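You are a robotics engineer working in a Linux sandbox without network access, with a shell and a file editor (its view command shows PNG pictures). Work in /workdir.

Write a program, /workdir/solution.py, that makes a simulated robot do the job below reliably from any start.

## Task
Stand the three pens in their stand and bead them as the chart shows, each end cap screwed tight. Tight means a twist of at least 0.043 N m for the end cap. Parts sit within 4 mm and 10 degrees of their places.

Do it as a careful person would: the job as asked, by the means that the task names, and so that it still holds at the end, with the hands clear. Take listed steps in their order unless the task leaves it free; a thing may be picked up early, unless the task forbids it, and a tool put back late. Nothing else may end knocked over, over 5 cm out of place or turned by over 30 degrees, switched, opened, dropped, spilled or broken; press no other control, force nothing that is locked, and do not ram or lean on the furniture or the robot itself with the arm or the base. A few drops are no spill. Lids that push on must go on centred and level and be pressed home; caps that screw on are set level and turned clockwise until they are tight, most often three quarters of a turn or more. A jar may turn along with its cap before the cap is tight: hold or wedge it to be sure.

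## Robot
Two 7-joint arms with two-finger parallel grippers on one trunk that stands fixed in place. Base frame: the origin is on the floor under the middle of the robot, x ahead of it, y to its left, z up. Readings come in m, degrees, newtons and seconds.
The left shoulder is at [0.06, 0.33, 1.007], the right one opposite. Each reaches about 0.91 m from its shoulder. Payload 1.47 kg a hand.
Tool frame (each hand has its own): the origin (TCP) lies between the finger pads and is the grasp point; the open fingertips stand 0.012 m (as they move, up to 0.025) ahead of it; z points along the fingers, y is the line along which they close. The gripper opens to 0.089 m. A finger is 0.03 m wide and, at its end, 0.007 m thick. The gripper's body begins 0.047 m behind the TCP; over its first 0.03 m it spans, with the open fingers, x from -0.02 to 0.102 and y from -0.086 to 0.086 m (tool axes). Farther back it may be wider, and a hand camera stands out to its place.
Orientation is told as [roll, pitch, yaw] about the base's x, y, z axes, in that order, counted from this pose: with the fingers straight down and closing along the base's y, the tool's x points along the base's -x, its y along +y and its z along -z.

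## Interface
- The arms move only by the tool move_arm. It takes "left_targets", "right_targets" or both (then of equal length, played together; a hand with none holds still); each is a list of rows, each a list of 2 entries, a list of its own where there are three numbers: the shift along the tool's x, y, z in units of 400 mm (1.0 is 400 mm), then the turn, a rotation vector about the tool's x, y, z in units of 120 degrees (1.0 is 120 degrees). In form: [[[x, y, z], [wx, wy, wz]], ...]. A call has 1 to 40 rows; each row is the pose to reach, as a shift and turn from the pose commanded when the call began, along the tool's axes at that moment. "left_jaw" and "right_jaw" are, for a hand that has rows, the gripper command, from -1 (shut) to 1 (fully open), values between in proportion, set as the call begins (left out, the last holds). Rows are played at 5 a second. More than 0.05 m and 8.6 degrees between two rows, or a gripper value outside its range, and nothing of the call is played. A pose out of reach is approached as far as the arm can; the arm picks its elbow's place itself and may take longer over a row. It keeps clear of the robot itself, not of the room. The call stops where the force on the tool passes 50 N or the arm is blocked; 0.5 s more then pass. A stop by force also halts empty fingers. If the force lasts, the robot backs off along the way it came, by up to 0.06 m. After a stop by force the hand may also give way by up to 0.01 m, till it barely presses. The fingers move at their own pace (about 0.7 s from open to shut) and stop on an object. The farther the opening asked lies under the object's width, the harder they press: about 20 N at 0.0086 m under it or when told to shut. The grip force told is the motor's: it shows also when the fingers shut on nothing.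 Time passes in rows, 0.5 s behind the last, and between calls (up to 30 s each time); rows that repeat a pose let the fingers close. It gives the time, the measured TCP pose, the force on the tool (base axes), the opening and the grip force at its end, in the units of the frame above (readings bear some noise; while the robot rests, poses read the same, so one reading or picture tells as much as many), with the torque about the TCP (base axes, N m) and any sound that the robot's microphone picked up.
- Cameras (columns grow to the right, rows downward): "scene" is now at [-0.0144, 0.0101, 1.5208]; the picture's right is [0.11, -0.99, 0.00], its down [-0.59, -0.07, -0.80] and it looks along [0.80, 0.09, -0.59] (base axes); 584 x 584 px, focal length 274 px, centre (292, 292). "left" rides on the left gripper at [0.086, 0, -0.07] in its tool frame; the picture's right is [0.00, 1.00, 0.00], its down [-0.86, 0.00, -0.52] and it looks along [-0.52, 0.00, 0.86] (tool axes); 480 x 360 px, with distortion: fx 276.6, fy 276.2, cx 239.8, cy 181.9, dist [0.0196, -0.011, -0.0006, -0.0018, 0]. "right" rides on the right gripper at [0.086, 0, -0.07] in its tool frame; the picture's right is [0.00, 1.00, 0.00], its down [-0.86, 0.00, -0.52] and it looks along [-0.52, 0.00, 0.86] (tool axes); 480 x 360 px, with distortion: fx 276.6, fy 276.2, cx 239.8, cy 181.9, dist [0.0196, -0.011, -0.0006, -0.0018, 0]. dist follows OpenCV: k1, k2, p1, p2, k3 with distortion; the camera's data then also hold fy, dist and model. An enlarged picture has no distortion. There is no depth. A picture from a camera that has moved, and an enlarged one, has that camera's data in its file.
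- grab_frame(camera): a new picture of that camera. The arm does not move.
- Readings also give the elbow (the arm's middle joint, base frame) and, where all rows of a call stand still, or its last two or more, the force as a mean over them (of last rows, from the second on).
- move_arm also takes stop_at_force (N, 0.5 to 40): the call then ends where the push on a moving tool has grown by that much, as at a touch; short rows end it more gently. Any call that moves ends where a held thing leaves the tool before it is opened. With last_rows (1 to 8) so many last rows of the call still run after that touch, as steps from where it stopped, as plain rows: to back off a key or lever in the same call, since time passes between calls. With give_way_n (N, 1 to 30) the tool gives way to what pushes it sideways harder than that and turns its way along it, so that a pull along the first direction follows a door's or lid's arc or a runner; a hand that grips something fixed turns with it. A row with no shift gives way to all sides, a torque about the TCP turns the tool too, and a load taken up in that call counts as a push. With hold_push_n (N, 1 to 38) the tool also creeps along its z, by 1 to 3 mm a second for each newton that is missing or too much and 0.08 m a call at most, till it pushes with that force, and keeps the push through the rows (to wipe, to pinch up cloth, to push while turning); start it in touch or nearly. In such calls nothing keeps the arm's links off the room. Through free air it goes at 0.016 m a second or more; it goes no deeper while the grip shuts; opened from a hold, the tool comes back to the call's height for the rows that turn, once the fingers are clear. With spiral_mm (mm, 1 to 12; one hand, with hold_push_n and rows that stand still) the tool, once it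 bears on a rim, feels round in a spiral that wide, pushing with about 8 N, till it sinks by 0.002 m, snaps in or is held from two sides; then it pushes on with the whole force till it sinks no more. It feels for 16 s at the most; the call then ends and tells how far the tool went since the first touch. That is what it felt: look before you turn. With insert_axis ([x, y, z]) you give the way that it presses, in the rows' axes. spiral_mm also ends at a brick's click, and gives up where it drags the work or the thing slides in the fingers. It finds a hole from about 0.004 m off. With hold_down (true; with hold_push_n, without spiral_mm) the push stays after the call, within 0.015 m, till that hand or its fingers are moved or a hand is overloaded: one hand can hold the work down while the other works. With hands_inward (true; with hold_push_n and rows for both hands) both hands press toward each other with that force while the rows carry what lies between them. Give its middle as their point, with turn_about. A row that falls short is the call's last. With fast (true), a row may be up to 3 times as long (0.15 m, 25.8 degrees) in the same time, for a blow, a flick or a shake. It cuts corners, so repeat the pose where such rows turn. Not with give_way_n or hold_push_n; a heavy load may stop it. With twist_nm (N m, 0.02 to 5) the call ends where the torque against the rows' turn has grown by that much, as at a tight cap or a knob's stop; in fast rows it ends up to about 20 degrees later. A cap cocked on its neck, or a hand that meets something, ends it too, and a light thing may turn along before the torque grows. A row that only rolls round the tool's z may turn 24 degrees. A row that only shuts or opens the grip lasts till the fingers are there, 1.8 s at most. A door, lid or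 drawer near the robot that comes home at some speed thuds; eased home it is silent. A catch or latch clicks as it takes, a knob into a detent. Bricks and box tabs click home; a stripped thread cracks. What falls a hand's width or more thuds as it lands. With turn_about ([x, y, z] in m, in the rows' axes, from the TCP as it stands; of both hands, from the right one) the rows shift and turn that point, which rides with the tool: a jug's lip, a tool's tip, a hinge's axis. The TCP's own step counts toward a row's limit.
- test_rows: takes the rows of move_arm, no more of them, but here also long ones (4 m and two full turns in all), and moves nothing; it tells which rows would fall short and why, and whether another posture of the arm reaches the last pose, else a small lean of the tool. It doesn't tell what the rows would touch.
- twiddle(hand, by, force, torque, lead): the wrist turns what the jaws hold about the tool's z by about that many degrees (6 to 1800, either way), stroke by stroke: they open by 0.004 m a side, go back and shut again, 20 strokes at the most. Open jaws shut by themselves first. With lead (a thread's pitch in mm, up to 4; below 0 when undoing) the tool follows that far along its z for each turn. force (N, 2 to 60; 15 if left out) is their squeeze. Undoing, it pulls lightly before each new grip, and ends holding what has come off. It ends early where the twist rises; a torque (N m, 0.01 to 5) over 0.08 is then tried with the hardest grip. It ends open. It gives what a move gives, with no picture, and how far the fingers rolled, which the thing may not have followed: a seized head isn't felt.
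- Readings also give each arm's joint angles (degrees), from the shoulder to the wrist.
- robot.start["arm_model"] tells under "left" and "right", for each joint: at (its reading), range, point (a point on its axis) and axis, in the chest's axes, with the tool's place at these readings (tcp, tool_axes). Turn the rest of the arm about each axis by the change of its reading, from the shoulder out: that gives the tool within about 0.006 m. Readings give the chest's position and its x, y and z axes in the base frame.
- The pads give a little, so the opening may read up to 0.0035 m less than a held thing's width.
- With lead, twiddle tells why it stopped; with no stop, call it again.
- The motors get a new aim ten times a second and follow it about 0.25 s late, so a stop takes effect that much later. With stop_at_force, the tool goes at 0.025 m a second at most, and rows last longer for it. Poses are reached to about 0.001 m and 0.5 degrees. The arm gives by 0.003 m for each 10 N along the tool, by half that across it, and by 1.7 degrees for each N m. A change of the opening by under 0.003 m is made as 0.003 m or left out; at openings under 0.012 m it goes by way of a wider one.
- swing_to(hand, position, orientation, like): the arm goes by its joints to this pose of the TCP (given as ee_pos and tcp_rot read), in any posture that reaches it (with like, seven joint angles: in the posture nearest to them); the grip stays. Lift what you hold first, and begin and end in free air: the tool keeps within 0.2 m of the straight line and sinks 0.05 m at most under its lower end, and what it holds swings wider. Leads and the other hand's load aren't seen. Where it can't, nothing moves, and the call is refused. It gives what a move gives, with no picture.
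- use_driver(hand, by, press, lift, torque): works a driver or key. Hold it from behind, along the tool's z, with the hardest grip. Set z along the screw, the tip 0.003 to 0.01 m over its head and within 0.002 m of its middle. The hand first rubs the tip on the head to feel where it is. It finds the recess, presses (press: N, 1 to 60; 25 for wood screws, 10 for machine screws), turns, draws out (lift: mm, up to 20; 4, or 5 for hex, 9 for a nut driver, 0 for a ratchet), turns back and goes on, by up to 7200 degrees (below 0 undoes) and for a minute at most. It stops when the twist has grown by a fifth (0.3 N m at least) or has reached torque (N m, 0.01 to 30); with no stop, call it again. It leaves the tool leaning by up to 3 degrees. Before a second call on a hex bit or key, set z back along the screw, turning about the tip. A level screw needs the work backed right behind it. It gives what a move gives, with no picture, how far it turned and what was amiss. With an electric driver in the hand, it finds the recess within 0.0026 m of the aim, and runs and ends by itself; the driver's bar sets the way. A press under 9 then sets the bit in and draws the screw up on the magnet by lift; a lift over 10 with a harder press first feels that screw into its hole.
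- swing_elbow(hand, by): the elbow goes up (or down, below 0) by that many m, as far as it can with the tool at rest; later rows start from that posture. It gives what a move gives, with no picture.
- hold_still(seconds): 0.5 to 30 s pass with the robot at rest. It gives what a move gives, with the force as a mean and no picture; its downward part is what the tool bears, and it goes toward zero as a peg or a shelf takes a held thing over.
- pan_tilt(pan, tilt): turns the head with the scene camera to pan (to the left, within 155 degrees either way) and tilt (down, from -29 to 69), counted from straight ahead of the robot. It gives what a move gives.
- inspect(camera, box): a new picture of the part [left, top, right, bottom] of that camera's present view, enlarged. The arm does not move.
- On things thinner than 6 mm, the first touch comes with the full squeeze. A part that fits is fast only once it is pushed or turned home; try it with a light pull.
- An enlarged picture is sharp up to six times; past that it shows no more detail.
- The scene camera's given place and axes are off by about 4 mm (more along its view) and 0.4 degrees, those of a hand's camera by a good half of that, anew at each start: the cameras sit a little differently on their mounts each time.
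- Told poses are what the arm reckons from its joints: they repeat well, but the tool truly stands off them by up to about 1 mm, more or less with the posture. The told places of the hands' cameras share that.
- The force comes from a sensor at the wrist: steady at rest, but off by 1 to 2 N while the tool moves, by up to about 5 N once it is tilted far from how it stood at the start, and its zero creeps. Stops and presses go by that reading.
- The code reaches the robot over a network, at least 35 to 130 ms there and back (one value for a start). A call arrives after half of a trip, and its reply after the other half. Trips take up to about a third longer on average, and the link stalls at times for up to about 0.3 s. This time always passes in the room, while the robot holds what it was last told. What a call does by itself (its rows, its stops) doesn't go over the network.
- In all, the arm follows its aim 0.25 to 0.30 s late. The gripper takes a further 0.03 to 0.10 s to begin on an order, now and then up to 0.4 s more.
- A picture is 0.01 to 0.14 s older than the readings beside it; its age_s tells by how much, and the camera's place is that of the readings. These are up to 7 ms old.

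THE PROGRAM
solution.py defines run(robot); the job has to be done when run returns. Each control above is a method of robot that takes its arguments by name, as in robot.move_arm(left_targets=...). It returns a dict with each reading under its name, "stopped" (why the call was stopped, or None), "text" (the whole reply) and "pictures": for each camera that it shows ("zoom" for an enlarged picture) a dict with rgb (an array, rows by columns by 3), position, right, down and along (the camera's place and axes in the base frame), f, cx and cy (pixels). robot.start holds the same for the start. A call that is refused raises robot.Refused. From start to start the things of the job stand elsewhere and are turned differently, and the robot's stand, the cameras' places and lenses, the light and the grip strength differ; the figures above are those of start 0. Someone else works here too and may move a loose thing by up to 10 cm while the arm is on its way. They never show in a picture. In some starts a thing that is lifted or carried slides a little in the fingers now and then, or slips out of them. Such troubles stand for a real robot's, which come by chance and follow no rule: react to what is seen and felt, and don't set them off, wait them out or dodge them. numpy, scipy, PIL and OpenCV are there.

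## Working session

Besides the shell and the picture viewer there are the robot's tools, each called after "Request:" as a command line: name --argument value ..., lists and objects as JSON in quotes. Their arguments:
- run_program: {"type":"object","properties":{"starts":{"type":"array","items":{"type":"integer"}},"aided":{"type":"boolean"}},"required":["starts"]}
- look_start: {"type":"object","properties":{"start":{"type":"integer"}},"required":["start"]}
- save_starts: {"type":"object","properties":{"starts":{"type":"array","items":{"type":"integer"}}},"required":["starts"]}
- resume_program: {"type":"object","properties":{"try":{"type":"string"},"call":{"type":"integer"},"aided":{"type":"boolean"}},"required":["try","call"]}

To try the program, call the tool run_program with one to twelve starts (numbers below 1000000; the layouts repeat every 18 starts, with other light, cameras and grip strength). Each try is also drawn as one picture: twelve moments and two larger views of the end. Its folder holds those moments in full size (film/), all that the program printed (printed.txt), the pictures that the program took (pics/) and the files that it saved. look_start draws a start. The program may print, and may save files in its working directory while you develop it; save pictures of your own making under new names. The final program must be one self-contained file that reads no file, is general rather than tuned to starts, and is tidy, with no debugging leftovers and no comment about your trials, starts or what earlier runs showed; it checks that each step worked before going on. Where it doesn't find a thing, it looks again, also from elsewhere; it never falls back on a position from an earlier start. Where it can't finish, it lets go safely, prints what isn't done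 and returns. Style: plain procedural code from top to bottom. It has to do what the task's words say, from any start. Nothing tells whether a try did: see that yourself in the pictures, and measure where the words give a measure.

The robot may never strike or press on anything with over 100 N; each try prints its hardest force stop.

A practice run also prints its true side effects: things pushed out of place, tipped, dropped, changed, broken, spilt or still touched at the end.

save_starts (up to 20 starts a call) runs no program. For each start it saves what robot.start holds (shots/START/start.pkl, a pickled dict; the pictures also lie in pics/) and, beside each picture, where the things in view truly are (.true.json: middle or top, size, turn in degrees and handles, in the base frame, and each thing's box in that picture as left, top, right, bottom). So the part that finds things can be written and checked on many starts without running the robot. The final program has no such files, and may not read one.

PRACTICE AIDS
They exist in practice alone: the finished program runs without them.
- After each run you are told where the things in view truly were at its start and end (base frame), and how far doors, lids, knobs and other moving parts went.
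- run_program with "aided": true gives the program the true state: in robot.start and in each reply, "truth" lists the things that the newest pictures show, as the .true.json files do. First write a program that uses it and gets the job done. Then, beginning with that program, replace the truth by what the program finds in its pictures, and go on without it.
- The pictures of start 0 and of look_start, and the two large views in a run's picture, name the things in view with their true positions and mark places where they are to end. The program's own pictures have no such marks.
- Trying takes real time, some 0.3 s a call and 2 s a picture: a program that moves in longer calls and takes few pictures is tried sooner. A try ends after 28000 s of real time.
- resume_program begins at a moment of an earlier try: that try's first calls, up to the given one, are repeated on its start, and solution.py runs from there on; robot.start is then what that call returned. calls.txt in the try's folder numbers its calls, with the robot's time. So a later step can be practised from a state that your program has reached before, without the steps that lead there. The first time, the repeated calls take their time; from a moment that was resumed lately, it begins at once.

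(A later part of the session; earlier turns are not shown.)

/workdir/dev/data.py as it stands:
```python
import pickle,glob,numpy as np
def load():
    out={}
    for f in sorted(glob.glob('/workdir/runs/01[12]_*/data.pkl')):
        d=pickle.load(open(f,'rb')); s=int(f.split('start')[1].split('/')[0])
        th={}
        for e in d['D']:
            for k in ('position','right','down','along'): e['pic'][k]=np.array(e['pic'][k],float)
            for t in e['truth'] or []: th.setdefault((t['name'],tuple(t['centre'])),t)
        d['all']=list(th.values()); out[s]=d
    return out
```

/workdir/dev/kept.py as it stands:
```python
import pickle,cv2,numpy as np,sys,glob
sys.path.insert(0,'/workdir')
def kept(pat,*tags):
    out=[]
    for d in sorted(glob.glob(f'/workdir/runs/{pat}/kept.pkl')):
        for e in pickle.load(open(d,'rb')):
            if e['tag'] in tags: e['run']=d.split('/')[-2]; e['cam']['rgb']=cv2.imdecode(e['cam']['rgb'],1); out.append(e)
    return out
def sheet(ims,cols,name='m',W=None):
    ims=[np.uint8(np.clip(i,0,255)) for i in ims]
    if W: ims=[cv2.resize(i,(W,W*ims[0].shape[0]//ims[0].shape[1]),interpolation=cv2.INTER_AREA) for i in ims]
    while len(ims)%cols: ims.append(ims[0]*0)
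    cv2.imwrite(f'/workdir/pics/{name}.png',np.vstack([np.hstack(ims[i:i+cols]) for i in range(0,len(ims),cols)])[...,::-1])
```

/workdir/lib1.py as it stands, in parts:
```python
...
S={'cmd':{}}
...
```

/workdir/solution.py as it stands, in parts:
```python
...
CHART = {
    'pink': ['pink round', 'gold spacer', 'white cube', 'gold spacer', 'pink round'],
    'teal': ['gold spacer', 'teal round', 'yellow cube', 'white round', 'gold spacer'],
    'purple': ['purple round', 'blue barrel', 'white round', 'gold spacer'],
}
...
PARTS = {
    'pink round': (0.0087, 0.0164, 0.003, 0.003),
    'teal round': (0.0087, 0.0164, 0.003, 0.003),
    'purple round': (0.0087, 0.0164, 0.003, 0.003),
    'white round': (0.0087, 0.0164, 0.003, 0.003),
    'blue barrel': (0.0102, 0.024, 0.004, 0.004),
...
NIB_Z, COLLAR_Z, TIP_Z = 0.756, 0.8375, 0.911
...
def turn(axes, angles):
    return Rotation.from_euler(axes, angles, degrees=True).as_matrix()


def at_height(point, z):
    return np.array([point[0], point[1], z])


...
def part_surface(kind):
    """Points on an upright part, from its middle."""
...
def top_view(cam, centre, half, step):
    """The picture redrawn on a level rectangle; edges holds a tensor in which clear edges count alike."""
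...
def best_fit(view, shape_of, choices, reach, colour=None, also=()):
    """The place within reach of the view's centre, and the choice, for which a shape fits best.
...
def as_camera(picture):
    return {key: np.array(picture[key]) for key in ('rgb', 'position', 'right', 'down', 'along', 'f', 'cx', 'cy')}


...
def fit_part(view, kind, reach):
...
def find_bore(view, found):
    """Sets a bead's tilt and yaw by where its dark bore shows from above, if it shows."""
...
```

Request:
run_program --starts '[36,38,42,39]' --aided true

```text
start 36: the program ran to its end; ended at 281 s after 179 calls; force stops 0; side effects: pen spacer gold is still touched; picture: runs/021_start36/film.png
truly, at the start (base frame, m): pen stand middle [0.798, 0.082, 0.771], turned -90.0 degrees; pink pen middle [0.753, 0.362, 0.771], turned 0.0 degrees; pink round bead middle [0.753, -0.263, 0.758], turned 171.0 degrees; gold spacer bead middle [0.58, 0.356, 0.754], turned -146.0 degrees; white cube bead middle [0.621, -0.233, 0.757], turned -90.0 degrees; gold spacer bead middle [0.623, -0.092, 0.754], turned 70.0 degrees; pink round bead middle [0.58, 0.432, 0.758], turned 97.0 degrees; teal pen middle [0.797, 0.362, 0.771], turned 0.0 degrees; gold spacer bead middle [0.672, -0.081, 0.754], turned -6.0 degrees; teal round bead middle [0.662, 0.261, 0.758], turned 120.0 degrees; yellow cube bead middle [0.673, -0.233, 0.757], turned -90.0 degrees; white round bead middle [0.64, -0.059, 0.758], turned -6.0 degrees; gold spacer bead middle [0.673, -0.133, 0.754], turned -90.0 degrees; purple pen middle [0.709, 0.362, 0.771], turned 0.0 degrees; purple round bead middle [0.673, -0.183, 0.758], turned -90.0 degrees; blue barrel bead middle [0.621, -0.183, 0.762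], turned -90.0 degrees
truly, at the end (base frame, m): pen stand middle [0.798, 0.082, 0.771], turned -90.0 degrees; pink pen middle [0.798, 0.147, 0.833], turned -22.0 degrees; pink round bead middle [0.798, 0.146, 0.846], turned -165.0 degrees; gold spacer bead middle [0.58, 0.356, 0.754], turned -146.0 degrees; white cube bead middle [0.798, 0.148, 0.871], turned -62.0 degrees; gold spacer bead middle [0.623, -0.092, 0.754], turned 70.0 degrees; pink round bead middle [0.797, 0.147, 0.896], turned 58.0 degrees; teal pen middle [0.798, 0.082, 0.833], turned -27.0 degrees; gold spacer bead middle [0.726, 0.085, 0.948], turned -39.0 degrees; teal round bead middle [0.662, 0.261, 0.758], turned 120.0 degrees; white round bead middle [0.64, -0.059, 0.758], turned -6.0 degrees; gold spacer bead middle [0.798, 0.147, 0.859], turned -44.0 degrees; purple pen middle [0.798, 0.017, 0.833], turned -36.0 degrees; white round bead middle [0.662, 0.327, 0.758], turned 101.0 degrees; gold spacer bead middle [0.798, 0.147, 0.883], turned 103.0 degrees; end cap middle [0.704, 0.173, 0.757], turned -137.0 degrees
<run_path>.Trouble: the right hand did not get to its place (None)
 [879, 833, 781, 760, 562, 556, 285, 267]
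271 #174 bore 0.18 [ 0.4 -0.2]
271 #174 grasp 0.0089 35
276 #177 pick 0.0137 None [-0.2  0.3 -0.1]
elbow -0.3919

start 38: the program ran to its end; ended at 256 s after 158 calls; force stops 0; side effects: none; picture: runs/021_start38/film.png
truly, at the start (base frame, m): pen stand middle [0.798, -0.018, 0.771], turned -90.0 degrees; pink pen middle [0.753, 0.262, 0.771], turned 0.0 degrees; pink round bead middle [0.758, -0.328, 0.758], turned -79.0 degrees; gold spacer bead middle [0.579, 0.369, 0.754], turned 133.0 degrees; white cube bead middle [0.621, -0.333, 0.757], turned -90.0 degrees; gold spacer bead middle [0.798, -0.186, 0.754], turned -138.0 degrees; pink round bead middle [0.549, 0.148, 0.748], turned 101.0 degrees; teal pen middle [0.797, 0.262, 0.771], turned 0.0 degrees; gold spacer bead middle [0.703, -0.167, 0.754], turned -157.0 degrees; teal round bead middle [0.591, 0.319, 0.758], turned -80.0 degrees; yellow cube bead middle [0.673, -0.333, 0.757], turned -90.0 degrees; white round bead middle [0.656, -0.174, 0.758], turned 129.0 degrees; gold spacer bead middle [0.663, -0.128, 0.754], turned -48.0 degrees; purple pen middle [0.709, 0.262, 0.771], turned 0.0 degrees; purple round bead middle [0.673, -0.283, 0.758], turned -90.0 degrees; blue barrel bead middle [0.621, -0.283, 0.762], turned -90.0 degrees
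truly, at the end (base frame, m): pen stand middle [0.798, -0.018, 0.771], turned -90.0 degrees; pink pen middle [0.797, 0.048, 0.833], turned -42.0 degrees; pink round bead middle [0.796, 0.048, 0.846], turned -57.0 degrees; gold spacer bead middle [0.579, 0.369, 0.754], turned 133.0 degrees; white cube bead middle [0.795, 0.049, 0.871], turned -63.0 degrees; gold spacer bead middle [0.798, -0.186, 0.754], turned -138.0 degrees; pink round bead middle [0.549, 0.148, 0.748], turned 101.0 degrees; teal pen middle [0.798, -0.018, 0.833], turned -46.0 degrees; teal round bead middle [0.591, 0.319, 0.758], turned -80.0 degrees; yellow cube bead middle [0.673, -0.333, 0.757], turned -90.0 degrees; white round bead middle [0.656, -0.174, 0.758], turned 129.0 degrees; purple pen middle [0.798, -0.083, 0.833], turned -49.0 degrees; purple round bead middle [0.673, -0.283, 0.758], turned -90.0 degrees; blue barrel bead middle [0.621, -0.283, 0.762], turned -90.0 degrees; white round bead middle [0.648, 0.146, 0.758], turned 164.0 degrees; end cap middle [0.624, 0.081, 0.757], turned 132.0 degrees
<run_path>.Trouble: lying
 [879, 833, 775, 731]
250 #153 lower white cube 0.0363 0.0360 [0.7 0.8] [0.5 0.1] False [-1.7, -2.4, 2.7]
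256 #158 examine right gold spacer [gold spacer [ 798.3 -185.1] y0.0 t0 s0.63 c0.32] [-1.  -2.3]
256 #158 bore 0.51 [-0.3  0.3]
elbow -0.366

start 42: the program ran to its end; ended at 71 s after 49 calls; force stops 0; side effects: none; picture: runs/021_start42/film.png
truly, at the start (base frame, m): pen stand middle [0.798, -0.068, 0.771], turned -90.0 degrees; pink pen middle [0.753, 0.212, 0.771], turned 0.0 degrees; pink round bead middle [0.732, -0.412, 0.758], turned 65.0 degrees; gold spacer bead middle [0.612, 0.141, 0.754], turned -163.0 degrees; white cube bead middle [0.621, -0.383, 0.757], turned -90.0 degrees; gold spacer bead middle [0.699, -0.19, 0.754], turned 112.0 degrees; pink round bead middle [0.657, 0.181, 0.758], turned 13.0 degrees; teal pen middle [0.797, 0.212, 0.771], turned 0.0 degrees; gold spacer bead middle [0.615, -0.196, 0.754], turned -76.0 degrees; teal round bead middle [0.537, 0.139, 0.748], turned 18.0 degrees; yellow cube bead middle [0.673, -0.383, 0.757], turned -90.0 degrees; white round bead middle [0.654, -0.184, 0.758], turned 146.0 degrees; gold spacer bead middle [0.743, -0.197, 0.754], turned 178.0 degrees; purple pen middle [0.709, 0.212, 0.771], turned 0.0 degrees; purple round bead middle [0.673, -0.333, 0.758], turned -90.0 degrees; blue barrel bead middle [0.621, -0.333, 0.762], turned -90.0 degrees
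truly, at the end (base frame, m): pen stand middle [0.799, -0.068, 0.771], turned -90.0 degrees; pink pen middle [0.753, 0.212, 0.771], turned 0.0 degrees; pink round bead middle [0.732, -0.412, 0.758], turned 65.0 degrees; gold spacer bead middle [0.612, 0.141, 0.754], turned -163.0 degrees; white cube bead middle [0.621, -0.383, 0.757], turned -90.0 degrees; gold spacer bead middle [0.699, -0.19, 0.754], turned 112.0 degrees; pink round bead middle [0.657, 0.181, 0.758], turned 13.0 degrees; teal pen middle [0.797, 0.212, 0.771], turned 0.0 degrees; gold spacer bead middle [0.615, -0.196, 0.754], turned -76.0 degrees; teal round bead middle [0.537, 0.139, 0.748], turned 18.0 degrees; yellow cube bead middle [0.673, -0.383, 0.757], turned -90.0 degrees; white round bead middle [0.654, -0.184, 0.758], turned 146.0 degrees; gold spacer bead middle [0.743, -0.197, 0.754], turned 178.0 degrees; purple pen middle [0.799, -0.133, 0.833], turned -44.0 degrees; purple round bead middle [0.673, -0.333, 0.758], turned -90.0 degrees; blue barrel bead middle [0.621, -0.333, 0.762], turned -90.0 degrees
<run_path>.Trouble: the left hand did not get to its place (None)
 [879, 830, 613, 601, 285, 267]
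54 #39 stand left [ [797.7 -67.3] y90.0 t0 s0.51 c1.00]
60 #43 insert 0.010 0.0291 None
69 #48 pen teal [ [795. 208.] y270.0 t0 s0.62 c0.41]
elbow -0.488

start 39: the program ran to its end; ended at 219 s after 139 calls; force stops 0; side effects: none; picture: runs/021_start39/film.png
truly, at the start (base frame, m): pen stand middle [0.799, 0.028, 0.771], turned -90.0 degrees; pink pen middle [0.753, 0.308, 0.771], turned 0.0 degrees; pink round bead middle [0.739, -0.313, 0.758], turned 94.0 degrees; gold spacer bead middle [0.543, 0.383, 0.744], turned -163.0 degrees; white cube bead middle [0.622, -0.287, 0.757], turned -90.0 degrees; gold spacer bead middle [0.64, -0.082, 0.754], turned -35.0 degrees; pink round bead middle [0.544, 0.269, 0.748], turned -19.0 degrees; teal pen middle [0.797, 0.308, 0.771], turned 0.0 degrees; gold spacer bead middle [0.709, -0.113, 0.754], turned -141.0 degrees; teal round bead middle [0.578, 0.321, 0.758], turned 74.0 degrees; yellow cube bead middle [0.674, -0.287, 0.757], turned -90.0 degrees; white round bead middle [0.802, -0.178, 0.758], turned 154.0 degrees; gold spacer bead middle [0.637, -0.113, 0.754], turned 176.0 degrees; purple pen middle [0.709, 0.308, 0.771], turned 0.0 degrees; purple round bead middle [0.674, -0.237, 0.758], turned -90.0 degrees; blue barrel bead middle [0.622, -0.237, 0.762], turned -90.0 degrees
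truly, at the end (base frame, m): pen stand middle [0.799, 0.028, 0.771], turned -90.0 degrees; pink pen middle [0.797, 0.093, 0.833], turned -23.0 degrees; pink round bead middle [0.796, 0.093, 0.846], turned 116.0 degrees; gold spacer bead middle [0.543, 0.383, 0.744], turned -163.0 degrees; white cube bead middle [0.796, 0.092, 0.871], turned -65.0 degrees; gold spacer bead middle [0.64, -0.082, 0.754], turned -35.0 degrees; pink round bead middle [0.544, 0.269, 0.748], turned -19.0 degrees; teal pen middle [0.8, 0.028, 0.833], turned -30.0 degrees; gold spacer bead middle [0.796, 0.093, 0.859], turned 166.0 degrees; teal round bead middle [0.578, 0.321, 0.758], turned 74.0 degrees; yellow cube bead middle [0.674, -0.287, 0.757], turned -90.0 degrees; white round bead middle [0.802, -0.178, 0.758], turned 154.0 degrees; gold spacer bead middle [0.637, -0.113, 0.754], turned 176.0 degrees; purple pen middle [0.799, -0.037, 0.833], turned -43.0 degrees; purple round bead middle [0.674, -0.237, 0.758], turned -90.0 degrees; blue barrel bead middle [0.622, -0.237, 0.762], turned -90.0 degrees
<run_path>.Trouble: the fingers missed the gold spacer
 [879, 833, 775, 738, 714]
212 #134 bore 0.16 [-0.5 -0.4]
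212 #134 grasp 0.0100 0
216 #137 pick 0.0000 None [-0.5  0.3 -0.2]
elbow -0.507
```

```bash
cd /workdir; cat runs/021_start36/log.txt | cut -c1-200; tail -8 runs/021_start36/moves.txt; echo; tail -8 runs/021_start42/moves.txt; echo; tail -22 runs/021_start39/log.txt | cut -c1-200; tail -8 runs/021_start39/moves.txt
```

```text
16 #12 stand right [ [797.   81.3] y90.0 t0 s0.70 c1.00]
24 #17 stand left [ [797.   81.3] y90.0 t0 s0.70 c1.00]
28 #21 shifts [-5.5 -0.   2.8] [-4.5 -0.4  3.9] [4.  9.3 0. ]
28 #22 spot pink [ [754. 362.] y270.0 t0 s0.57 c0.57]
28 #23 spot teal [ [796. 362.] y270.0 t0 s0.50 c0.34]
28 #24 spot purple [ [710. 362.] y270.0 t0 s0.50 c0.29]
28 #31 parts gold spacer [ 670. -133.] 0.67; gold spacer [ 622. -131.] 0.64; gold spacer [671. -80.] 0.63; gold spacer [621. -92.] 0.61; white round [663. 327.] 0.60; teal round [662. 261.] 0.59; purp
39 #33 pen purple [ [708.5 356.5] y270.0 t0 s0.62 c0.55]
55 #40 stand left [ [798.3  81.3] y90.0 t0 s0.62 c1.00]
61 #44 insert 0.010 0.0296 None
69 #49 pen teal [ [796.5 356.5] y270.0 t0 s0.62 c0.56]
84 #56 stand left [ [799.   81.3] y90.0 t0 s0.59 c1.00]
91 #60 insert 0.010 0.0293 None
99 #65 pen pink [ [752.5 356.5] y270.0 t0 s0.62 c0.76]
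115 #72 stand left [ [799.   81.3] y90.0 t0 s0.60 c1.00]
121 #76 insert 0.010 0.0302 None
133 #84 examine right pink round [pink round [ 752.1 -262.9] y0.0 t0 s0.66 c0.87] [-0.2  0.5]
133 #84 bore 0.08 [0.2 0.1]
133 #84 grasp 0.0100 0
137 #87 pick 0.0176 None [-0.3 -0.2 -0. ]
145 #92 tip pink 0 [-1.4  1. ] [0. 0.] 0.61
145 #93 held 0.61 [0.2 0.4]
150 #95 lower pink round 0.0324 0.0322 [ 0.2 -0.1] [-0.4  0.1] False [-0.1, 0.4, -0.2]
157 #101 examine right gold spacer [gold spacer [ 672.  -132.9] y0.0 t0 s0.75 c0.81] [ 1.8 -0.3]
157 #101 bore 0.18 [ 0.1 -0.2]
157 #101 grasp 0.0100 -35
162 #104 pick 0.0132 None [-0.2 -0.3 -0.3]
169 #109 tip pink 1 [-1.8  0.4] [-1.  0.] 0.63
169 #110 held 0.69 [-0.1 -0.1]
175 #112 lower gold spacer 0.0346 0.0344 [-0.2 -0.3] [-0.4  0.5] False [0.2, 0.5, -0.1]
182 #117 examine right white cube [end cap [ 850.5 -295.5] y90.0 t90 s0.38 c1.00] [14.2 -0.7]
187 #119 examine right white cube [end cap [830.5 -27.5] y270.0 t90 s0.31 c0.87] [-5.8  5.5]
193 #121 examine right white round [white cube [ 620.5 -233. ] y0.0 t0 s0.80 c0.97] [-2.5  0. ]
193 #121 bore 0.06 [-0.  -0.1]
193 #121 grasp 0.0100 -10
198 #124 pick 0.0147 None [ 0.1  0.1 -0. ]
206 #129 tip pink 2 [-2.  -0.2] [-2. -2.] 0.55
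206 #130 held 0.44 [-0.6 -1.1]
211 #132 lower white cube 0.0363 0.0365 [-0.2  0.1] [-0.5 -0.3] False [0.1, 0.3, -0.1]
218 #137 examine right gold spacer [gold spacer [ 623.1 -131.3] y0.0 t0 s0.76 c0.91] [ 1.  -0.3]
218 #137 bore 0.10 [ 0.4 -0.1]
218 #137 grasp 0.0100 0
222 #140 pick 0.0141 None [0.3 0.3 0.4]
230 #145 tip pink 3 [-1.8  0.2] [2. 2.] 0.60
230 #146 held 0.66 [ 0.1 -0.2]
235 #148 lower gold spacer 0.0311 0.0309 [-0.2  0. ] [ 0.5 -0.2] False [0.3, 0.1, -0.1]
245 #156 examine left pink round [pink round [579.7 431.4] y0.0 t0 s0.66 c0.88] [-1.8 -0.5]
245 #156 bore 0.04 [ 0.1 -0.1]
245 #156 grasp 0.0100 0
249 #159 pick 0.0176 None [-0.2 -0.5 -0. ]
256 #164 tip pink 4 [-1.6 -0.4] [-2. -2.] 0.54
256 #165 held 0.62 [-1.5  0.3]
261 #167 lower pink round 0.0221 0.0224 [0.6 0.1] [-0.4 -0.4] False [-0.5, -1.2, 0.9]
271 #174 examine right gold spacer [gold spacer [670.8 -81. ] y0.0 t0 s0.75 c0.84] [-0.2 -0.5]
271 #174 bore 0.18 [ 0.4 -0.2]
271 #174 grasp 0.0089 35
276 #177 pick 0.0137 None [-0.2  0.3 -0.1]
#171 265 move_ left [0.73  0.163 1.027] q[ 10  17   3 112  -9   0   8] e[0.19 0.3  1.27] F[-0.7, -0.8, 0.6] w0.0279
#172 267 swing left [0.537 0.527 1.028] q[-30 -15   9 145  12   3 -10] e[0.04 0.31 1.3 ] F[0.0, -1.0, 0.8] w0.0279
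#173 271 move_ right [ 0.663 -0.083  0.828] q[ 45  39 -34 117 -42 -27  51] e[ 0.24 -0.2   1.21] F[0.1, 0.1, -0.1] w0.0496
#175 274 move_ right [ 0.665 -0.09   0.792] q[ 19  57 -23  90 -77 -53  51] e[ 0.32 -0.26  1.13] F[0.2, 0.0, 0.0] w0.0244
#176 275 move_ right [ 0.665 -0.09   0.777] q[ 18  59 -22  89 -76 -53  49] e[ 0.33 -0.26  1.12] F[0.3, 0.1, 0.1] w0.0244
#177 276 move_ right [ 0.665 -0.09   0.777] q[ 18  59 -22  89 -76 -53  49] e[ 0.33 -0.26  1.12] F[0.3, 0.1, 0.3] w0.0137
#178 277 move_ right [ 0.665 -0.09   0.797] q[ 19  56 -23  90 -78 -53  52] e[ 0.32 -0.26  1.13] F[0.5, 0.1, -0.4] w0.0137
#179 281 move_ right [0.716 0.08  0.971] q[  44   69  -66   27 -114  -47  172] e[ 0.29 -0.17  1.09] F[0.0, 0.0, -0.1] w0.0137

#38 54 move_ left [ 0.674 -0.003  1.017] q[-10  25  40 104 -48  14  35] e[0.22 0.32 1.26] F[-0.2, -0.1, -0.1] w0.0109
#40 58 move_ left [ 0.781 -0.122  0.857] q[  19   72   21   43 -150    4  129] e[0.33 0.22 1.05] F[-0.3, 0.0, -0.1] w0.0109
#43 60 move_ left [ 0.781 -0.122  0.822] q[  18   77   27   42 -158    6  131] e[0.33 0.22 1.03] F[-1.9, -1.0, 0.9] w0.0109
#44 62 move_ left [ 0.781 -0.122  0.822] q[  18   77   27   42 -158    6  131] e[0.33 0.22 1.03] F[-0.3, 0.4, 0.0] w0.0248
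#45 63 move_ left [ 0.741 -0.096  0.839] q[  10   61   31   70 -167   17  141] e[0.33 0.26 1.11] F[0.2, 0.2, 0.4] w0.0248
#46 64 move_ left [ 0.741 -0.097  0.978] q[  16   47   19   67 -145    3  131] e[0.3  0.25 1.17] F[-0.1, 0.2, 0.4] w0.0248
#47 69 move_ left [0.752 0.22  0.87 ] q[  13   40  -15   85 -120  -14  123] e[0.29 0.29 1.2 ] F[-0.3, 0.2, 0.2] w0.0496
#49 71 move_ left [0.766 0.222 0.889] q[  16   68  -41   30 -134  -55  143] e[0.34 0.28 1.08] F[-0.6, -0.2, 0.1] w0.0216

146 #91 tip pink 0 [-7.6 -1.6] [-4. -2.] 0.49
146 #92 held 0.66 [1. 0.]
151 #94 lower pink round 0.0324 0.0322 [0.1 0. ] [-0.5  0.5] False [0.6, -0.4, -0.4]
157 #100 examine right gold spacer [gold spacer [ 708.2 -112.4] y0.0 t0 s0.77 c0.84] [-1. -1.]
157 #100 bore 0.18 [ 0.1 -0.3]
157 #100 grasp 0.0100 55
163 #103 pick 0.0132 None [-0.1 -0.2 -0. ]
170 #108 tip pink 1 [-7.4 -1. ] [-3.  2.] 0.46
170 #109 held 0.70 [-1.3  0.1]
175 #111 lower gold spacer 0.0346 0.0345 [-0.1 -0.3] [-0.1 -0. ] False [0.9, -0.4, -0.2]
181 #116 examine right white cube [end cap [831.8 -80.2] y270.0 t90 s0.30 c0.87] [-4.   6.8]
187 #118 examine right white round [white cube [ 621.8 -287.3] y0.0 t0 s0.82 c0.97] [-4.  -2.7]
187 #118 bore 0.05 [0.  0.1]
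187 #118 grasp 0.0100 -4
192 #121 pick 0.0147 None [-0.6  0.   0. ]
200 #126 tip pink 2 [-7.4 -1.2] [ 2. -3.] 0.41
200 #127 held 0.54 [ 0.5 -0.4]
205 #129 lower white cube 0.0363 0.0363 [0.1 0. ] [0.1 0. ] False [0.9, -0.2, 0.1]
212 #134 examine right gold spacer [gold spacer [ 698.  -145.5] y0.0 t0 s0.77 c0.89] [-0.8 -1.3]
212 #134 bore 0.16 [-0.5 -0.4]
212 #134 grasp 0.0100 0
216 #137 pick 0.0000 None [-0.5  0.3 -0.2]
#130 206 move_ right [0.785 0.089 0.902] q[ 46  59 -21  67  37   6 -16] e[ 0.27 -0.14  1.12] F[1.0, -0.3, 0.2] w0.0253
#131 208 move_ right [0.737 0.064 0.971] q[ 51  41 -23  86  36   4 -18] e[ 0.22 -0.16  1.19] F[1.0, -0.2, -0.1] w0.0253
#133 212 move_ right [ 0.691 -0.147  0.829] q[ -4  39  32 115  43 -26 -51] e[ 0.28 -0.32  1.21] F[1.1, -0.3, 0.2] w0.0499
#135 214 move_ right [ 0.687 -0.149  0.792] q[-11  50  38 118  27 -39 -45] e[ 0.31 -0.35  1.16] F[1.1, -0.3, 0.1] w0.024
#136 215 move_ right [ 0.688 -0.148  0.777] q[-11  53  38 117  25 -40 -44] e[ 0.32 -0.35  1.15] F[0.8, -0.3, 0.8] w0.024
#137 216 move_ right [ 0.688 -0.148  0.777] q[-11  53  38 117  25 -40 -44] e[ 0.32 -0.35  1.15] F[1.1, -0.4, 0.0] w0.0
#138 217 move_ right [ 0.688 -0.148  0.777] q[-11  53  38 117  25 -40 -44] e[ 0.32 -0.35  1.15] F[1.0, -0.2, 0.4] w0.024
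#139 219 move_ right [ 0.688 -0.148  0.982] q[ 20  16   5 117  57  -8 -53] e[ 0.18 -0.28  1.27] F[1.0, -0.2, 0.1] w0.024
```

View /workdir/runs/021_start39/film.png

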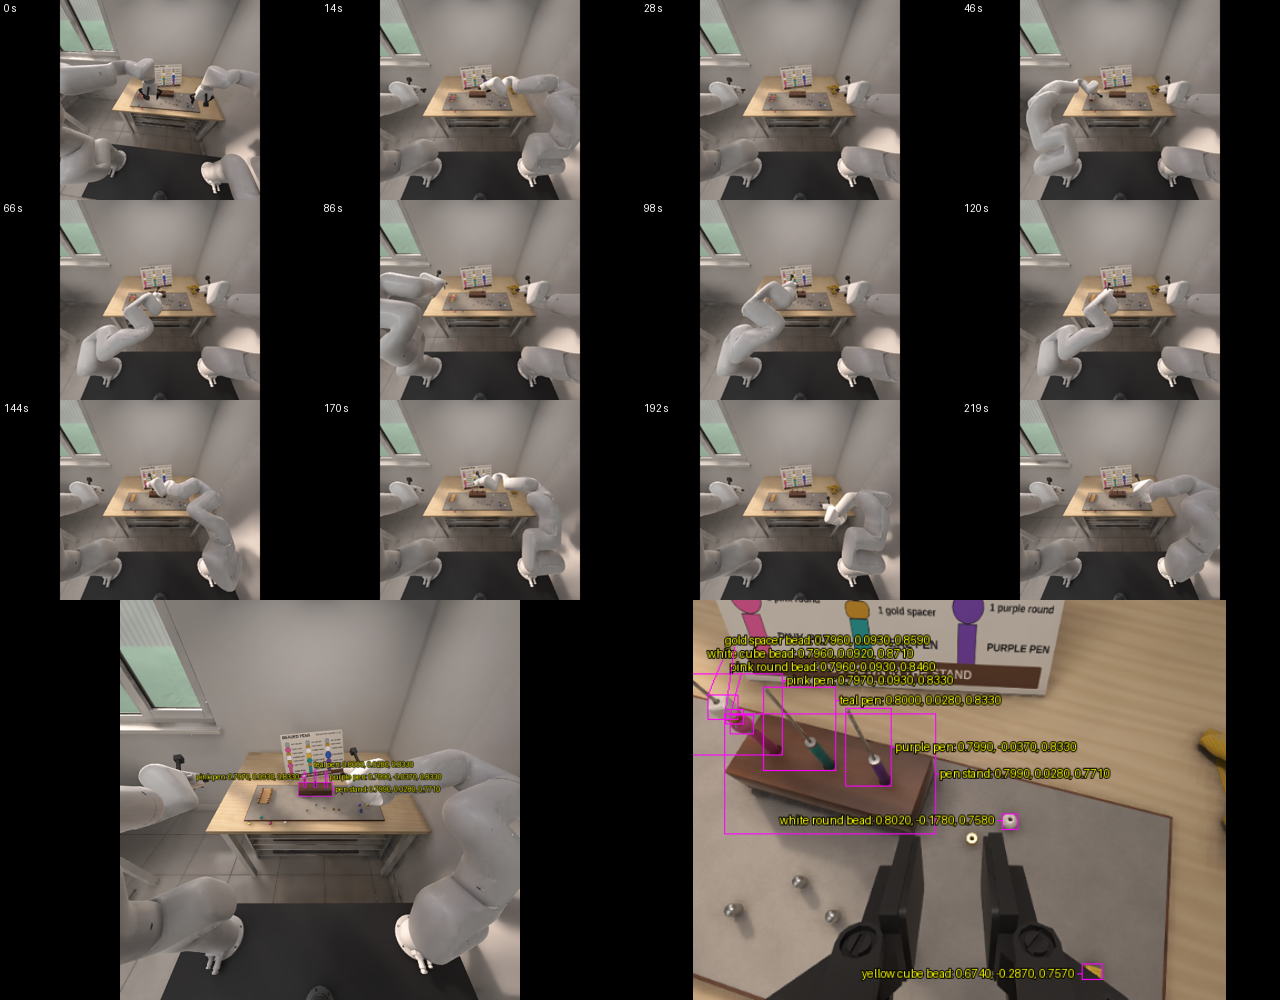

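```bash
cd /workdir; python3 -c "
import sys; sys.path.insert(0,'dev')
from kept import *
es=kept('021_*','examine')
print(len(es))
import solution as S
ims=[S.top_view(e['cam'],e['centre'],0.025,0.00025).rgb[::-1,::-1] for e in es]
sheet(ims,7,W=180)
print([(e['run'][-2:],round(e['pose'][0][2],2)) for e in es])
import pickle
s=pickle.load(open('shots/0/start.pkl','rb'))
for j in s['arm_model']['left']['joints'] if 'joints' in s['arm_model']['left'] else []: print(j['range'])
print(list(s['arm_model']['left']))
"; grep -n "def fk" -A40 lib1.py | head -70
```

```text
22
[('36', np.float64(0.8)), ('36', np.float64(0.8)), ('36', np.float64(0.8)), ('36', np.float64(0.8)), ('36', np.float64(0.8)), ('36', np.float64(0.8)), ('36', np.float64(0.8)), ('36', np.float64(0.8)), ('38', np.float64(0.8)), ('38', np.float64(0.8)), ('38', np.float64(0.8)), ('38', np.float64(0.8)), ('38', np.float64(0.8)), ('38', np.float64(0.8)), ('38', np.float64(0.8)), ('38', np.float64(0.8)), ('38', np.float64(0.8)), ('39', np.float64(0.8)), ('39', np.float64(0.8)), ('39', np.float64(0.8)), ('39', np.float64(0.8)), ('39', np.float64(0.8))]
['at', 'range', 'point', 'axis', 'slides', 'tcp', 'tool_axes']
66:def fk(h,q):
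67-    m=AM[h]; R=np.eye(3); t=np.zeros(3); pts=[]
68-    for a,p,ax,qq in zip(m['at'],m['point'],m['axis'],q):
69-        p=np.array(p); ax=np.array(ax)/np.linalg.norm(ax)
70-        pts.append(R@p+t+CH)
71-        Ri=cv2.Rodrigues(ax*np.radians(qq-a))[0]
72-        t=R@(p-Ri@p)+t; R=R@Ri
73-    return R@np.array(m['tcp'])+t+CH, R@np.array(m['tool_axes']).T, np.array(pts)
74-def ik(h,p,R,q7=0):
75-    rg=np.array(AM[h]['range']); s=1 if h=='right' else -1
76-    q0=np.array([s*np.degrees(np.arctan2(p[1]+0.33*s,p[0]-0.06)),30,0,100,0,10,q7])
77-    W=np.array([.02,.001,.02,.001,.005,.001,.001])
78-    def f(q):
79-        P,Rr,_=fk(h,q)
80-        return np.r_[(P-p)*1000,Rot.from_matrix(Rr@R.T).as_rotvec()*300,(q-q0)*W]
81-    s=least_squares(f,q0,bounds=(rg[:,0]+2,rg[:,1]-2))
82-    return s.x,np.linalg.norm(s.fun[:6])
83-def sw(h,p,R,q7=0):
84-    q,e=ik(h,np.array(p,float),R,q7); print('ik',q.round(),round(e,2)); return swing(h,p,R,q.tolist())
85-def truth(name):
86-    return [t for t in (S.get('truth') or []) if t['name']==name]
87-T=46.8
88-UP=np.array([0,0,1.])
89-CORNER=np.array([-0.015,0,0.025])
90-def at(P,R,g): return np.array(P)-R@g
91-def tr(*names,near=None):
92-    out=[]
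93-    for t in S.get('truth') or []:
94-        if t['name'] in names and (near is None or np.linalg.norm(np.array(t['centre'][:2])-near[:2])<0.03): out.append('%s %s y%d t%d'%(t['name'],t['centre'],t['yaw'],t['tilt']))
95-    print('   TRUTH',' | '.join(out))
```

View /workdir/pics/m.png

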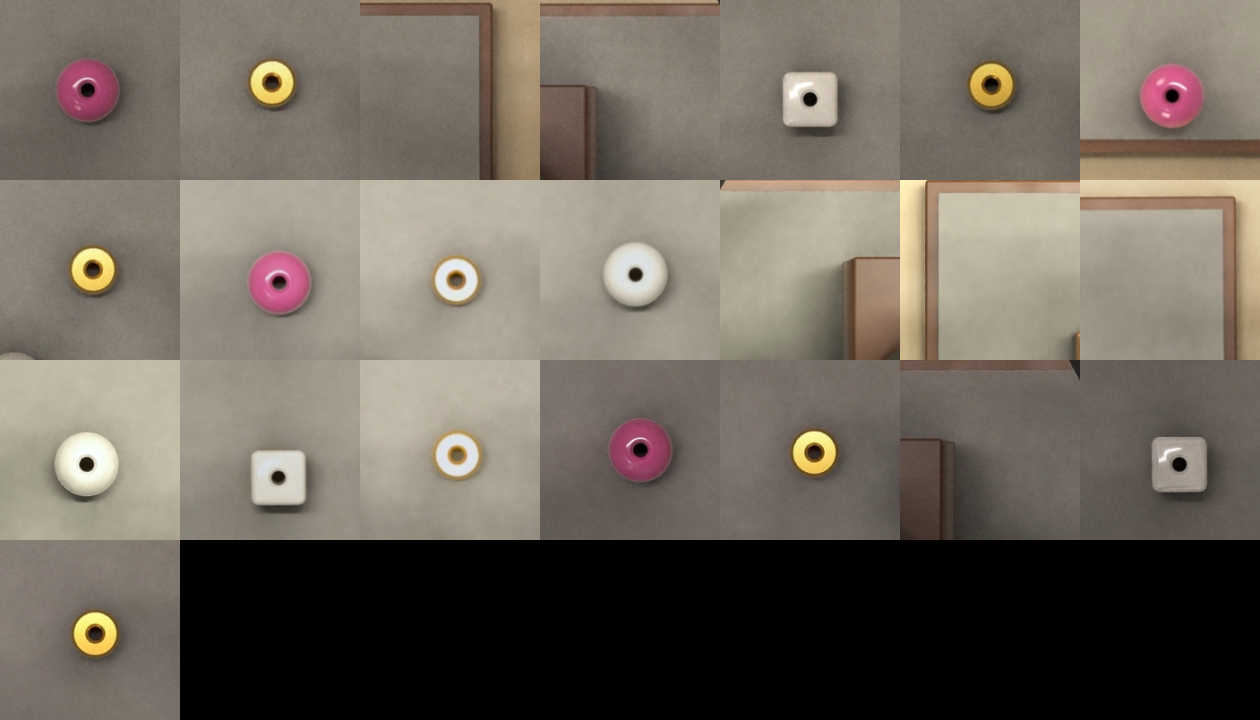

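```bash
cd /workdir; python3 -c "
import sys; sys.path.insert(0,'dev')
from kept import *
es=kept('021_*','stack')
ims=[e['cam']['rgb'] for e in es]
es2=kept('021_start3[68]','held pen','near stand')
ims+=[e['cam']['rgb'] for e in es2][:9]
sheet(ims,5,W=280)
import pickle
s=pickle.load(open('shots/0/start.pkl','rb'))
print(s['arm_model']['left']['range'])
import json,glob
for k in range(18):
    th=[]
    for f in glob.glob(f'shots/{k}/pics/*.true.json'): th+=json.load(open(f))['things']
    d={t['name']:t for t in th}
    print(k,[(n[:4],d[n]['centre'][:2],d[n]['yaw']) for n in ('pen stand','pink pen','teal pen','purple pen') if n in d])
"
```

```text
[[-175.0, 175.0], [-116.0, 118.0], [-175.0, 175.0], [-3.0, 181.0], [-175.0, 175.0], [-95.0, 178.0], [-175.0, 175.0]]
0 [('pen ', [0.798, 0.082], -90.0), ('pink', [0.753, 0.362], 0.0), ('teal', [0.797, 0.362], 0.0), ('purp', [0.709, 0.362], 0.0)]
1 [('pen ', [0.775, -0.083], 94.0), ('pink', [0.753, 0.212], 0.0), ('teal', [0.797, 0.212], 0.0), ('purp', [0.709, 0.212], 0.0)]
2 [('pen ', [0.798, -0.018], -90.0), ('pink', [0.753, 0.262], 0.0), ('teal', [0.797, 0.262], 0.0), ('purp', [0.709, 0.262], 0.0)]
3 [('pen ', [0.799, 0.028], -90.0), ('pink', [0.753, 0.308], 0.0), ('teal', [0.797, 0.308], 0.0), ('purp', [0.709, 0.308], 0.0)]
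4 [('pen ', [0.807, 0.021], -90.0), ('pink', [0.761, 0.302], 0.0), ('teal', [0.805, 0.302], 0.0), ('purp', [0.717, 0.301], 0.0)]
5 [('pen ', [0.798, 0.032], -90.0), ('pink', [0.753, 0.312], 0.0), ('teal', [0.797, 0.312], 0.0), ('purp', [0.709, 0.312], 0.0)]
6 [('pen ', [0.798, -0.068], -90.0), ('pink', [0.753, 0.212], 0.0), ('teal', [0.797, 0.212], 0.0), ('purp', [0.709, 0.212], 0.0)]
7 [('pen ', [0.798, -0.068], -90.0), ('pink', [0.753, 0.212], 0.0), ('teal', [0.797, 0.212], 0.0), ('purp', [0.709, 0.212], 0.0)]
8 [('pen ', [0.798, -0.018], -90.0), ('pink', [0.753, 0.262], 0.0), ('teal', [0.797, 0.262], 0.0), ('purp', [0.709, 0.262], 0.0)]
9 [('pen ', [0.803, -0.124], 173.0), ('pink', [0.753, 0.212], 0.0), ('teal', [0.797, 0.212], 0.0), ('purp', [0.709, 0.212], 0.0)]
10 [('pen ', [0.771, 0.027], 94.0), ('pink', [0.753, 0.312], 0.0), ('teal', [0.797, 0.312], 0.0), ('purp', [0.709, 0.312], 0.0)]
11 [('pen ', [0.808, -0.021], -91.0), ('pink', [0.769, 0.26], -1.0), ('teal', [0.813, 0.259], -1.0), ('purp', [0.725, 0.261], -1.0)]
12 [('pen ', [0.79, 0.002], 43.0), ('pink', [0.753, 0.312], 0.0), ('teal', [0.797, 0.312], 0.0), ('purp', [0.709, 0.312], 0.0)]
13 [('pen ', [0.798, 0.032], -90.0), ('pink', [0.753, 0.312], 0.0), ('teal', [0.797, 0.312], 0.0), ('purp', [0.709, 0.312], 0.0)]
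14 [('pen ', [0.798, -0.018], -90.0), ('pink', [0.753, 0.262], 0.0), ('teal', [0.797, 0.262], 0.0), ('purp', [0.709, 0.262], 0.0)]
15 [('pen ', [0.798, -0.018], -90.0), ('pink', [0.753, 0.262], 0.0), ('teal', [0.797, 0.262], 0.0), ('purp', [0.709, 0.262], 0.0)]
16 [('pen ', [0.798, 0.032], -90.0), ('pink', [0.753, 0.312], 0.0), ('teal', [0.797, 0.312], 0.0), ('purp', [0.709, 0.312], 0.0)]
17 [('pen ', [0.798, 0.032], -90.0), ('pink', [0.753, 0.312], 0.0), ('teal', [0.797, 0.312], 0.0), ('purp', [0.709, 0.312], 0.0)]
```

View /workdir/pics/m.png

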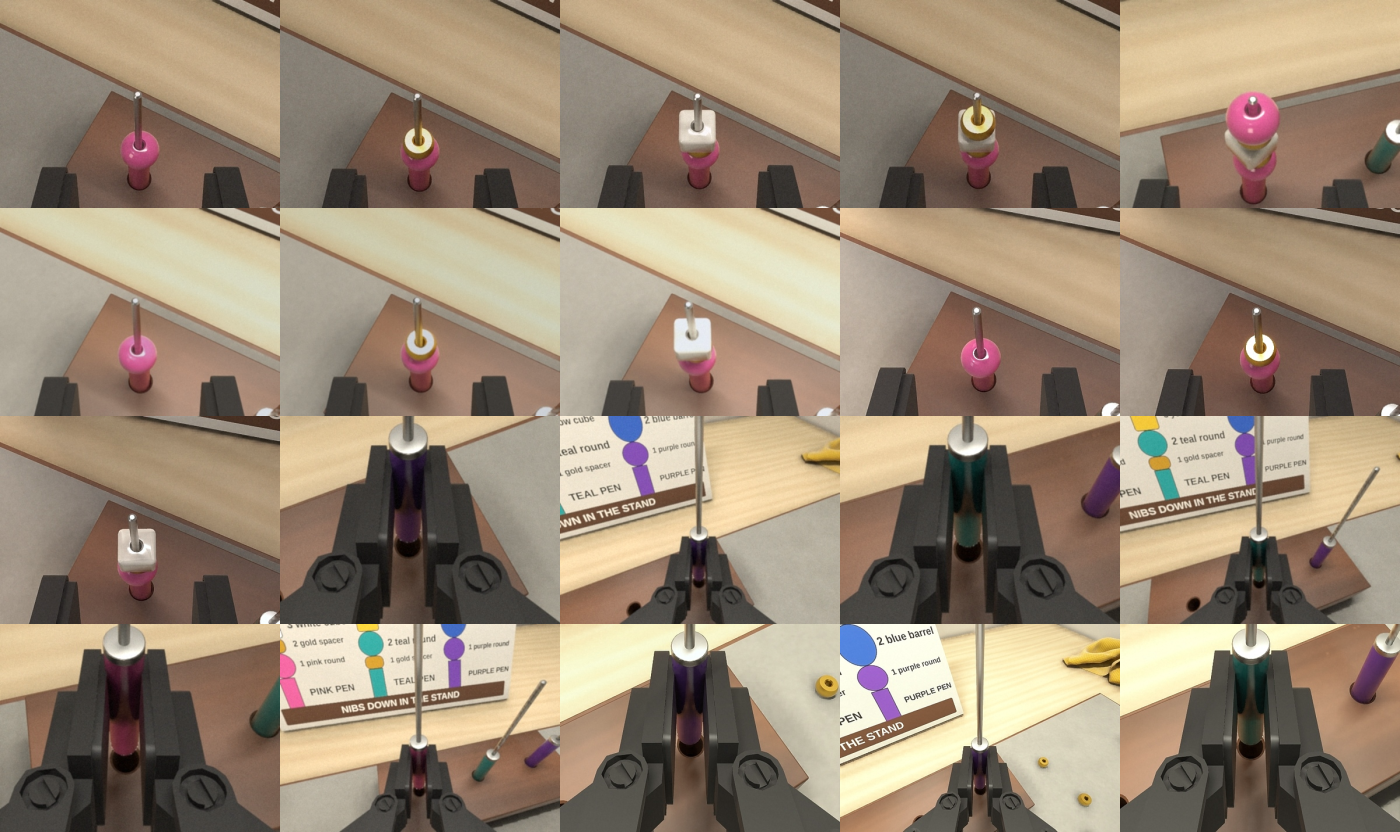

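```bash
cd /workdir; cat > dev/t_stack.py <<'E'
import sys; sys.path.insert(0,'dev')
from kept import *
from solution import *
def fit(e,parts):
    kind=parts[-1]; h=PARTS[kind][1]
    z=COLLAR_Z+sum(PARTS[k][1] for k in parts)-h/2
    view=top_view(e['cam'],at_height(e['plumb'],z),0.024,0.0003)
    s=part_surface(kind)
    return best_fit(view,lambda yaw:[s@turn('z',yaw).T],range(0,90,5 if 'cube' in kind else 90),0.007,kind)
for e in kept(sys.argv[1],'stack'):
    p=e['pen']; n=len(p.parts)
    a=fit(e,p.parts); s=f"{e['run']} {p.parts[-1]:12s} {a.score:.2f} {a.share:.2f}"
    if n<len(CHART[p.colour]):
        b=fit(e,CHART[p.colour][:n+1]); s+=f"   next {b.score:.2f} {b.share:.2f}"
    print(s)
E
python3 dev/t_stack.py '021_*'; python3 - <<'E'
import pickle
d=pickle.load(open('/workdir/dev/cal.pkl','rb'))
print(type(d), list(d)[:20] if isinstance(d,dict) else len(d))
E
cat dev/t_hover.py | head -40
```

```text
021_start36 pink round   0.57 0.91   next 0.11 -0.00
021_start36 gold spacer  0.68 0.49   next 0.31 0.26
021_start36 white cube   0.62 0.91   next 0.12 0.01
021_start36 gold spacer  0.66 0.60   next 0.12 -0.00
021_start36 pink round   0.62 0.86
021_start38 pink round   0.54 0.81   next 0.12 0.00
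021_start38 gold spacer  0.63 0.42   next 0.35 0.37
021_start38 white cube   0.60 0.93   next 0.12 0.06
021_start39 pink round   0.59 0.91   next 0.09 0.01
021_start39 gold spacer  0.67 0.45   next 0.28 0.35
021_start39 white cube   0.64 0.90   next 0.10 0.01
<class 'dict'> [10, 4, 9, 19, 20, 21, 23, 24, 25, 26, 29, 30, 31, 32, 33]
import sys; sys.path.insert(0,'/workdir/dev')
from data import *; from v1 import *
import collections,time
def corner(cam,p,R,w,side):
    g=cv2.GaussianBlur(np.log(cam['rgb'].astype('f4').mean(2)+10),(0,0),1.0); gx=-side*cv2.Sobel(g,-1,1,0)/8
    c=PAD_CORNER+[0,side*w/2,0]; s=np.linspace(0.004,0.02,30)[:,None]
    pts=project(cam,p+np.vstack([c+s*[1,0,0],c+s*[0,0,-1]])@R.T); c0=project(cam,p+R@c)
    du=np.arange(-45,45,0.5); dv=np.arange(-45,45,0.5); U,V=np.meshgrid(du,dv)
    sc=sum(cv2.remap(gx,(U+u).astype('f4'),(V+v).astype('f4'),1) for u,v in pts)/len(pts)
    k=np.argmax(sc); return c0+[U.flat[k],V.flat[k]]
def calib(d):
    for h in ('left','right'):
        E=[]
        for e in [e for e in d['D'] if e['tag'].startswith('hover') and e['hand']==h][:5]:
            cam=e['pic']; p,R=e['pose']; w=0.05; cs=[corner(cam,p,R,w,sd) for sd in (-1,1)]
            P=p+(PAD_CORNER+np.array([[0,sd*w/2,0] for sd in (-1,1)]))@R.T
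            E.append(least_squares(lambda t:(project(cam,P-R@t/1000)-cs).ravel(),np.zeros(3)).x/1000)
        t=np.median(E,0)
        for e in d['D']:
            if e['hand']==h: e['pic']['position']=e['pic']['position']+e['pose'][1]@t
if __name__=='__main__':
    DD=load()
    for d in DD.values(): calib(d)
    pickle.dump(DD,open('/workdir/dev/cal.pkl','wb'))
    rng=np.random.default_rng(0); rows=[]
    for s,d in DD.items():
        for e in d['D']:
            if e['tag'].startswith('hover'):
                kind=e['tag'][6:].replace(' bead',''); p,R=e['pose']; B=p+R@np.array([-0.015,0,0.025])
                t=min([t for t in e['truth'] if t['name'].startswith(kind)],key=lambda t:np.linalg.norm(t['centre'][:2]-B[:2])); C=np.array(t['centre'])
                near=C+np.r_[rng.uniform(-.006,.006,2),0]; b=fit_part(e['pic'],kind,near,0.012)
                riv={'gold spacer':'yellow cube','yellow cube':'gold spacer','white round':'white cube','white cube':'white round','end cap':'white round'}.get(kind)
                rs=fit_part(e['pic'],riv,near,0.012)['score'] if riv else 0
                f=R[:,2].copy(); f[2]=0; f/=np.linalg.norm(f); l=np.cross(UP,f); er=(b['centre']-C)*1000; bo=(onto_level(e['pic'],b['bore'],C[2]+PARTS[kind][1]/2)-b['centre'])*1000
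                hsv=cv2.cvtColor(np.float32(b['rgb']).reshape(1,1,3),cv2.COLOR_RGB2HSV).ravel()
                rows.append((kind,s,e['hand'],t['tilt'],b['score'],rs,b['colour'],b['dark'],er@f,er@l,np.hypot(*bo[:2]),b['lying'],(b['yaw']-t['yaw']+45)%90-45 if 'cube' in kind else 0,*hsv))
    pickle.dump(rows,open('/workdir/dev/rows.pkl','wb'))
    np.set_printoptions(suppress=True,linewidth=200,precision=2)
    print('score rival colour dark err_f err_l bore lying yawerr H S V')
    for k in PARTS:
```

```bash
cd /workdir; cat > dev/t_tilt.py <<'E'
import sys; sys.path.insert(0,'dev')
from kept import *
import solution as S
from solution import *
S.log=lambda *a: print('   ',*a,end='')
DD=pickle.load(open('dev/cal.pkl','rb')); ims=[]
for s,d in DD.items():
    for e in d['D']:
        if e['tag'].startswith('hover'):
            kind=e['tag'][6:].replace(' bead',''); p,R=e['pose']; B=p+R@np.array([-0.015,0,0.025])
            t=min([t for t in e['truth'] if t['name'].startswith(kind)],key=lambda t:np.linalg.norm(t['centre'][:2]-B[:2])); C=np.array(t['centre'])
            if t['tilt']>3 or (C[2]<0.75 and len(ims)<14):
                v=top_view(as_camera(e['pic']),C,0.025,0.00025); f=fit_part(v,kind,0.01)
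                print(s,kind,t['centre'],t['tilt'],t['yaw'],'| fit',f.tilt,f.yaw,round(f.score,2),end=''); 
                if kind!='end cap': find_bore(v,f)
                print(' ->',round(f.tilt),round(f.yaw))
                ims.append(v.rgb[::-1,::-1])
sheet(ims,7,W=190)
E
python3 dev/t_tilt.py
```

```text
10 pink round [0.624, 0.441, 0.748] 67 -15.0 | fit 0 0 0.63    bore 0.73 [-2.3 -5.9] -> 61 -111
4 gold spacer [0.566, 0.401, 0.747] 90 -89.0 | fit 90 0 0.67    bore 0.58 [-3.8 -1.5] -> 90 0
4 pink round [0.546, 0.16, 0.748] 0 -62.0 | fit 90 60 0.67    bore 0.05 [ 0.1 -0.2] -> 0 60
9 pink round [0.576, 0.363, 0.748] 90 72.0 | fit 90 165 0.62    bore 0.68 [-0.9 -5.5] -> 51 -99
20 pink round [0.549, 0.148, 0.748] 0 101.0 | fit 90 60 0.67    bore 0.09 [ 0.1 -0.1] -> 0 60
21 pink round [0.544, 0.269, 0.748] 0 -19.0 | fit 90 45 0.69    bore 0.05 [ 0.3 -0.3] -> 0 45
21 gold spacer [0.543, 0.383, 0.744] 0 -163.0 | fit 0 0 0.73    bore 0.11 [ 0.1 -0.1] -> 0 0
24 teal round [0.537, 0.139, 0.748] 0 18.0 | fit 90 60 0.7    bore 0.07 [ 0.5 -0.1] -> 0 60
26 pink round [0.553, 0.356, 0.748] 0 143.0 | fit 0 0 0.71    bore 0.07 [ 0.1 -0.4] -> 0 0
29 pink round [0.545, 0.308, 0.748] 0 178.0 | fit 90 75 0.68    bore 0.06 [ 0.3 -0. ] -> 0 75
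29 teal round [0.555, 0.361, 0.748] 180 -68.0 | fit 90 75 0.72    bore 0.03 [0.3 0. ] -> 0 75
30 gold spacer [0.565, 0.429, 0.744] 0 13.0 | fit 0 0 0.7    bore 0.12 [-0.   0.3] -> 0 0
30 pink round [0.641, 0.442, 0.748] 0 -80.0 | fit 90 45 0.66    bore 0.08 [ 0.2 -0.1] -> 0 45
31 gold spacer [0.638, 0.451, 0.744] 0 -62.0 | fit 0 0 0.72    bore 0.18 [-0.   0.1] -> 0 0
33 pink round [0.543, 0.168, 0.749] 137 -62.0 | fit 90 45 0.63    bore 0.49 [ 5.2 -0.2] -> 45 -2
```

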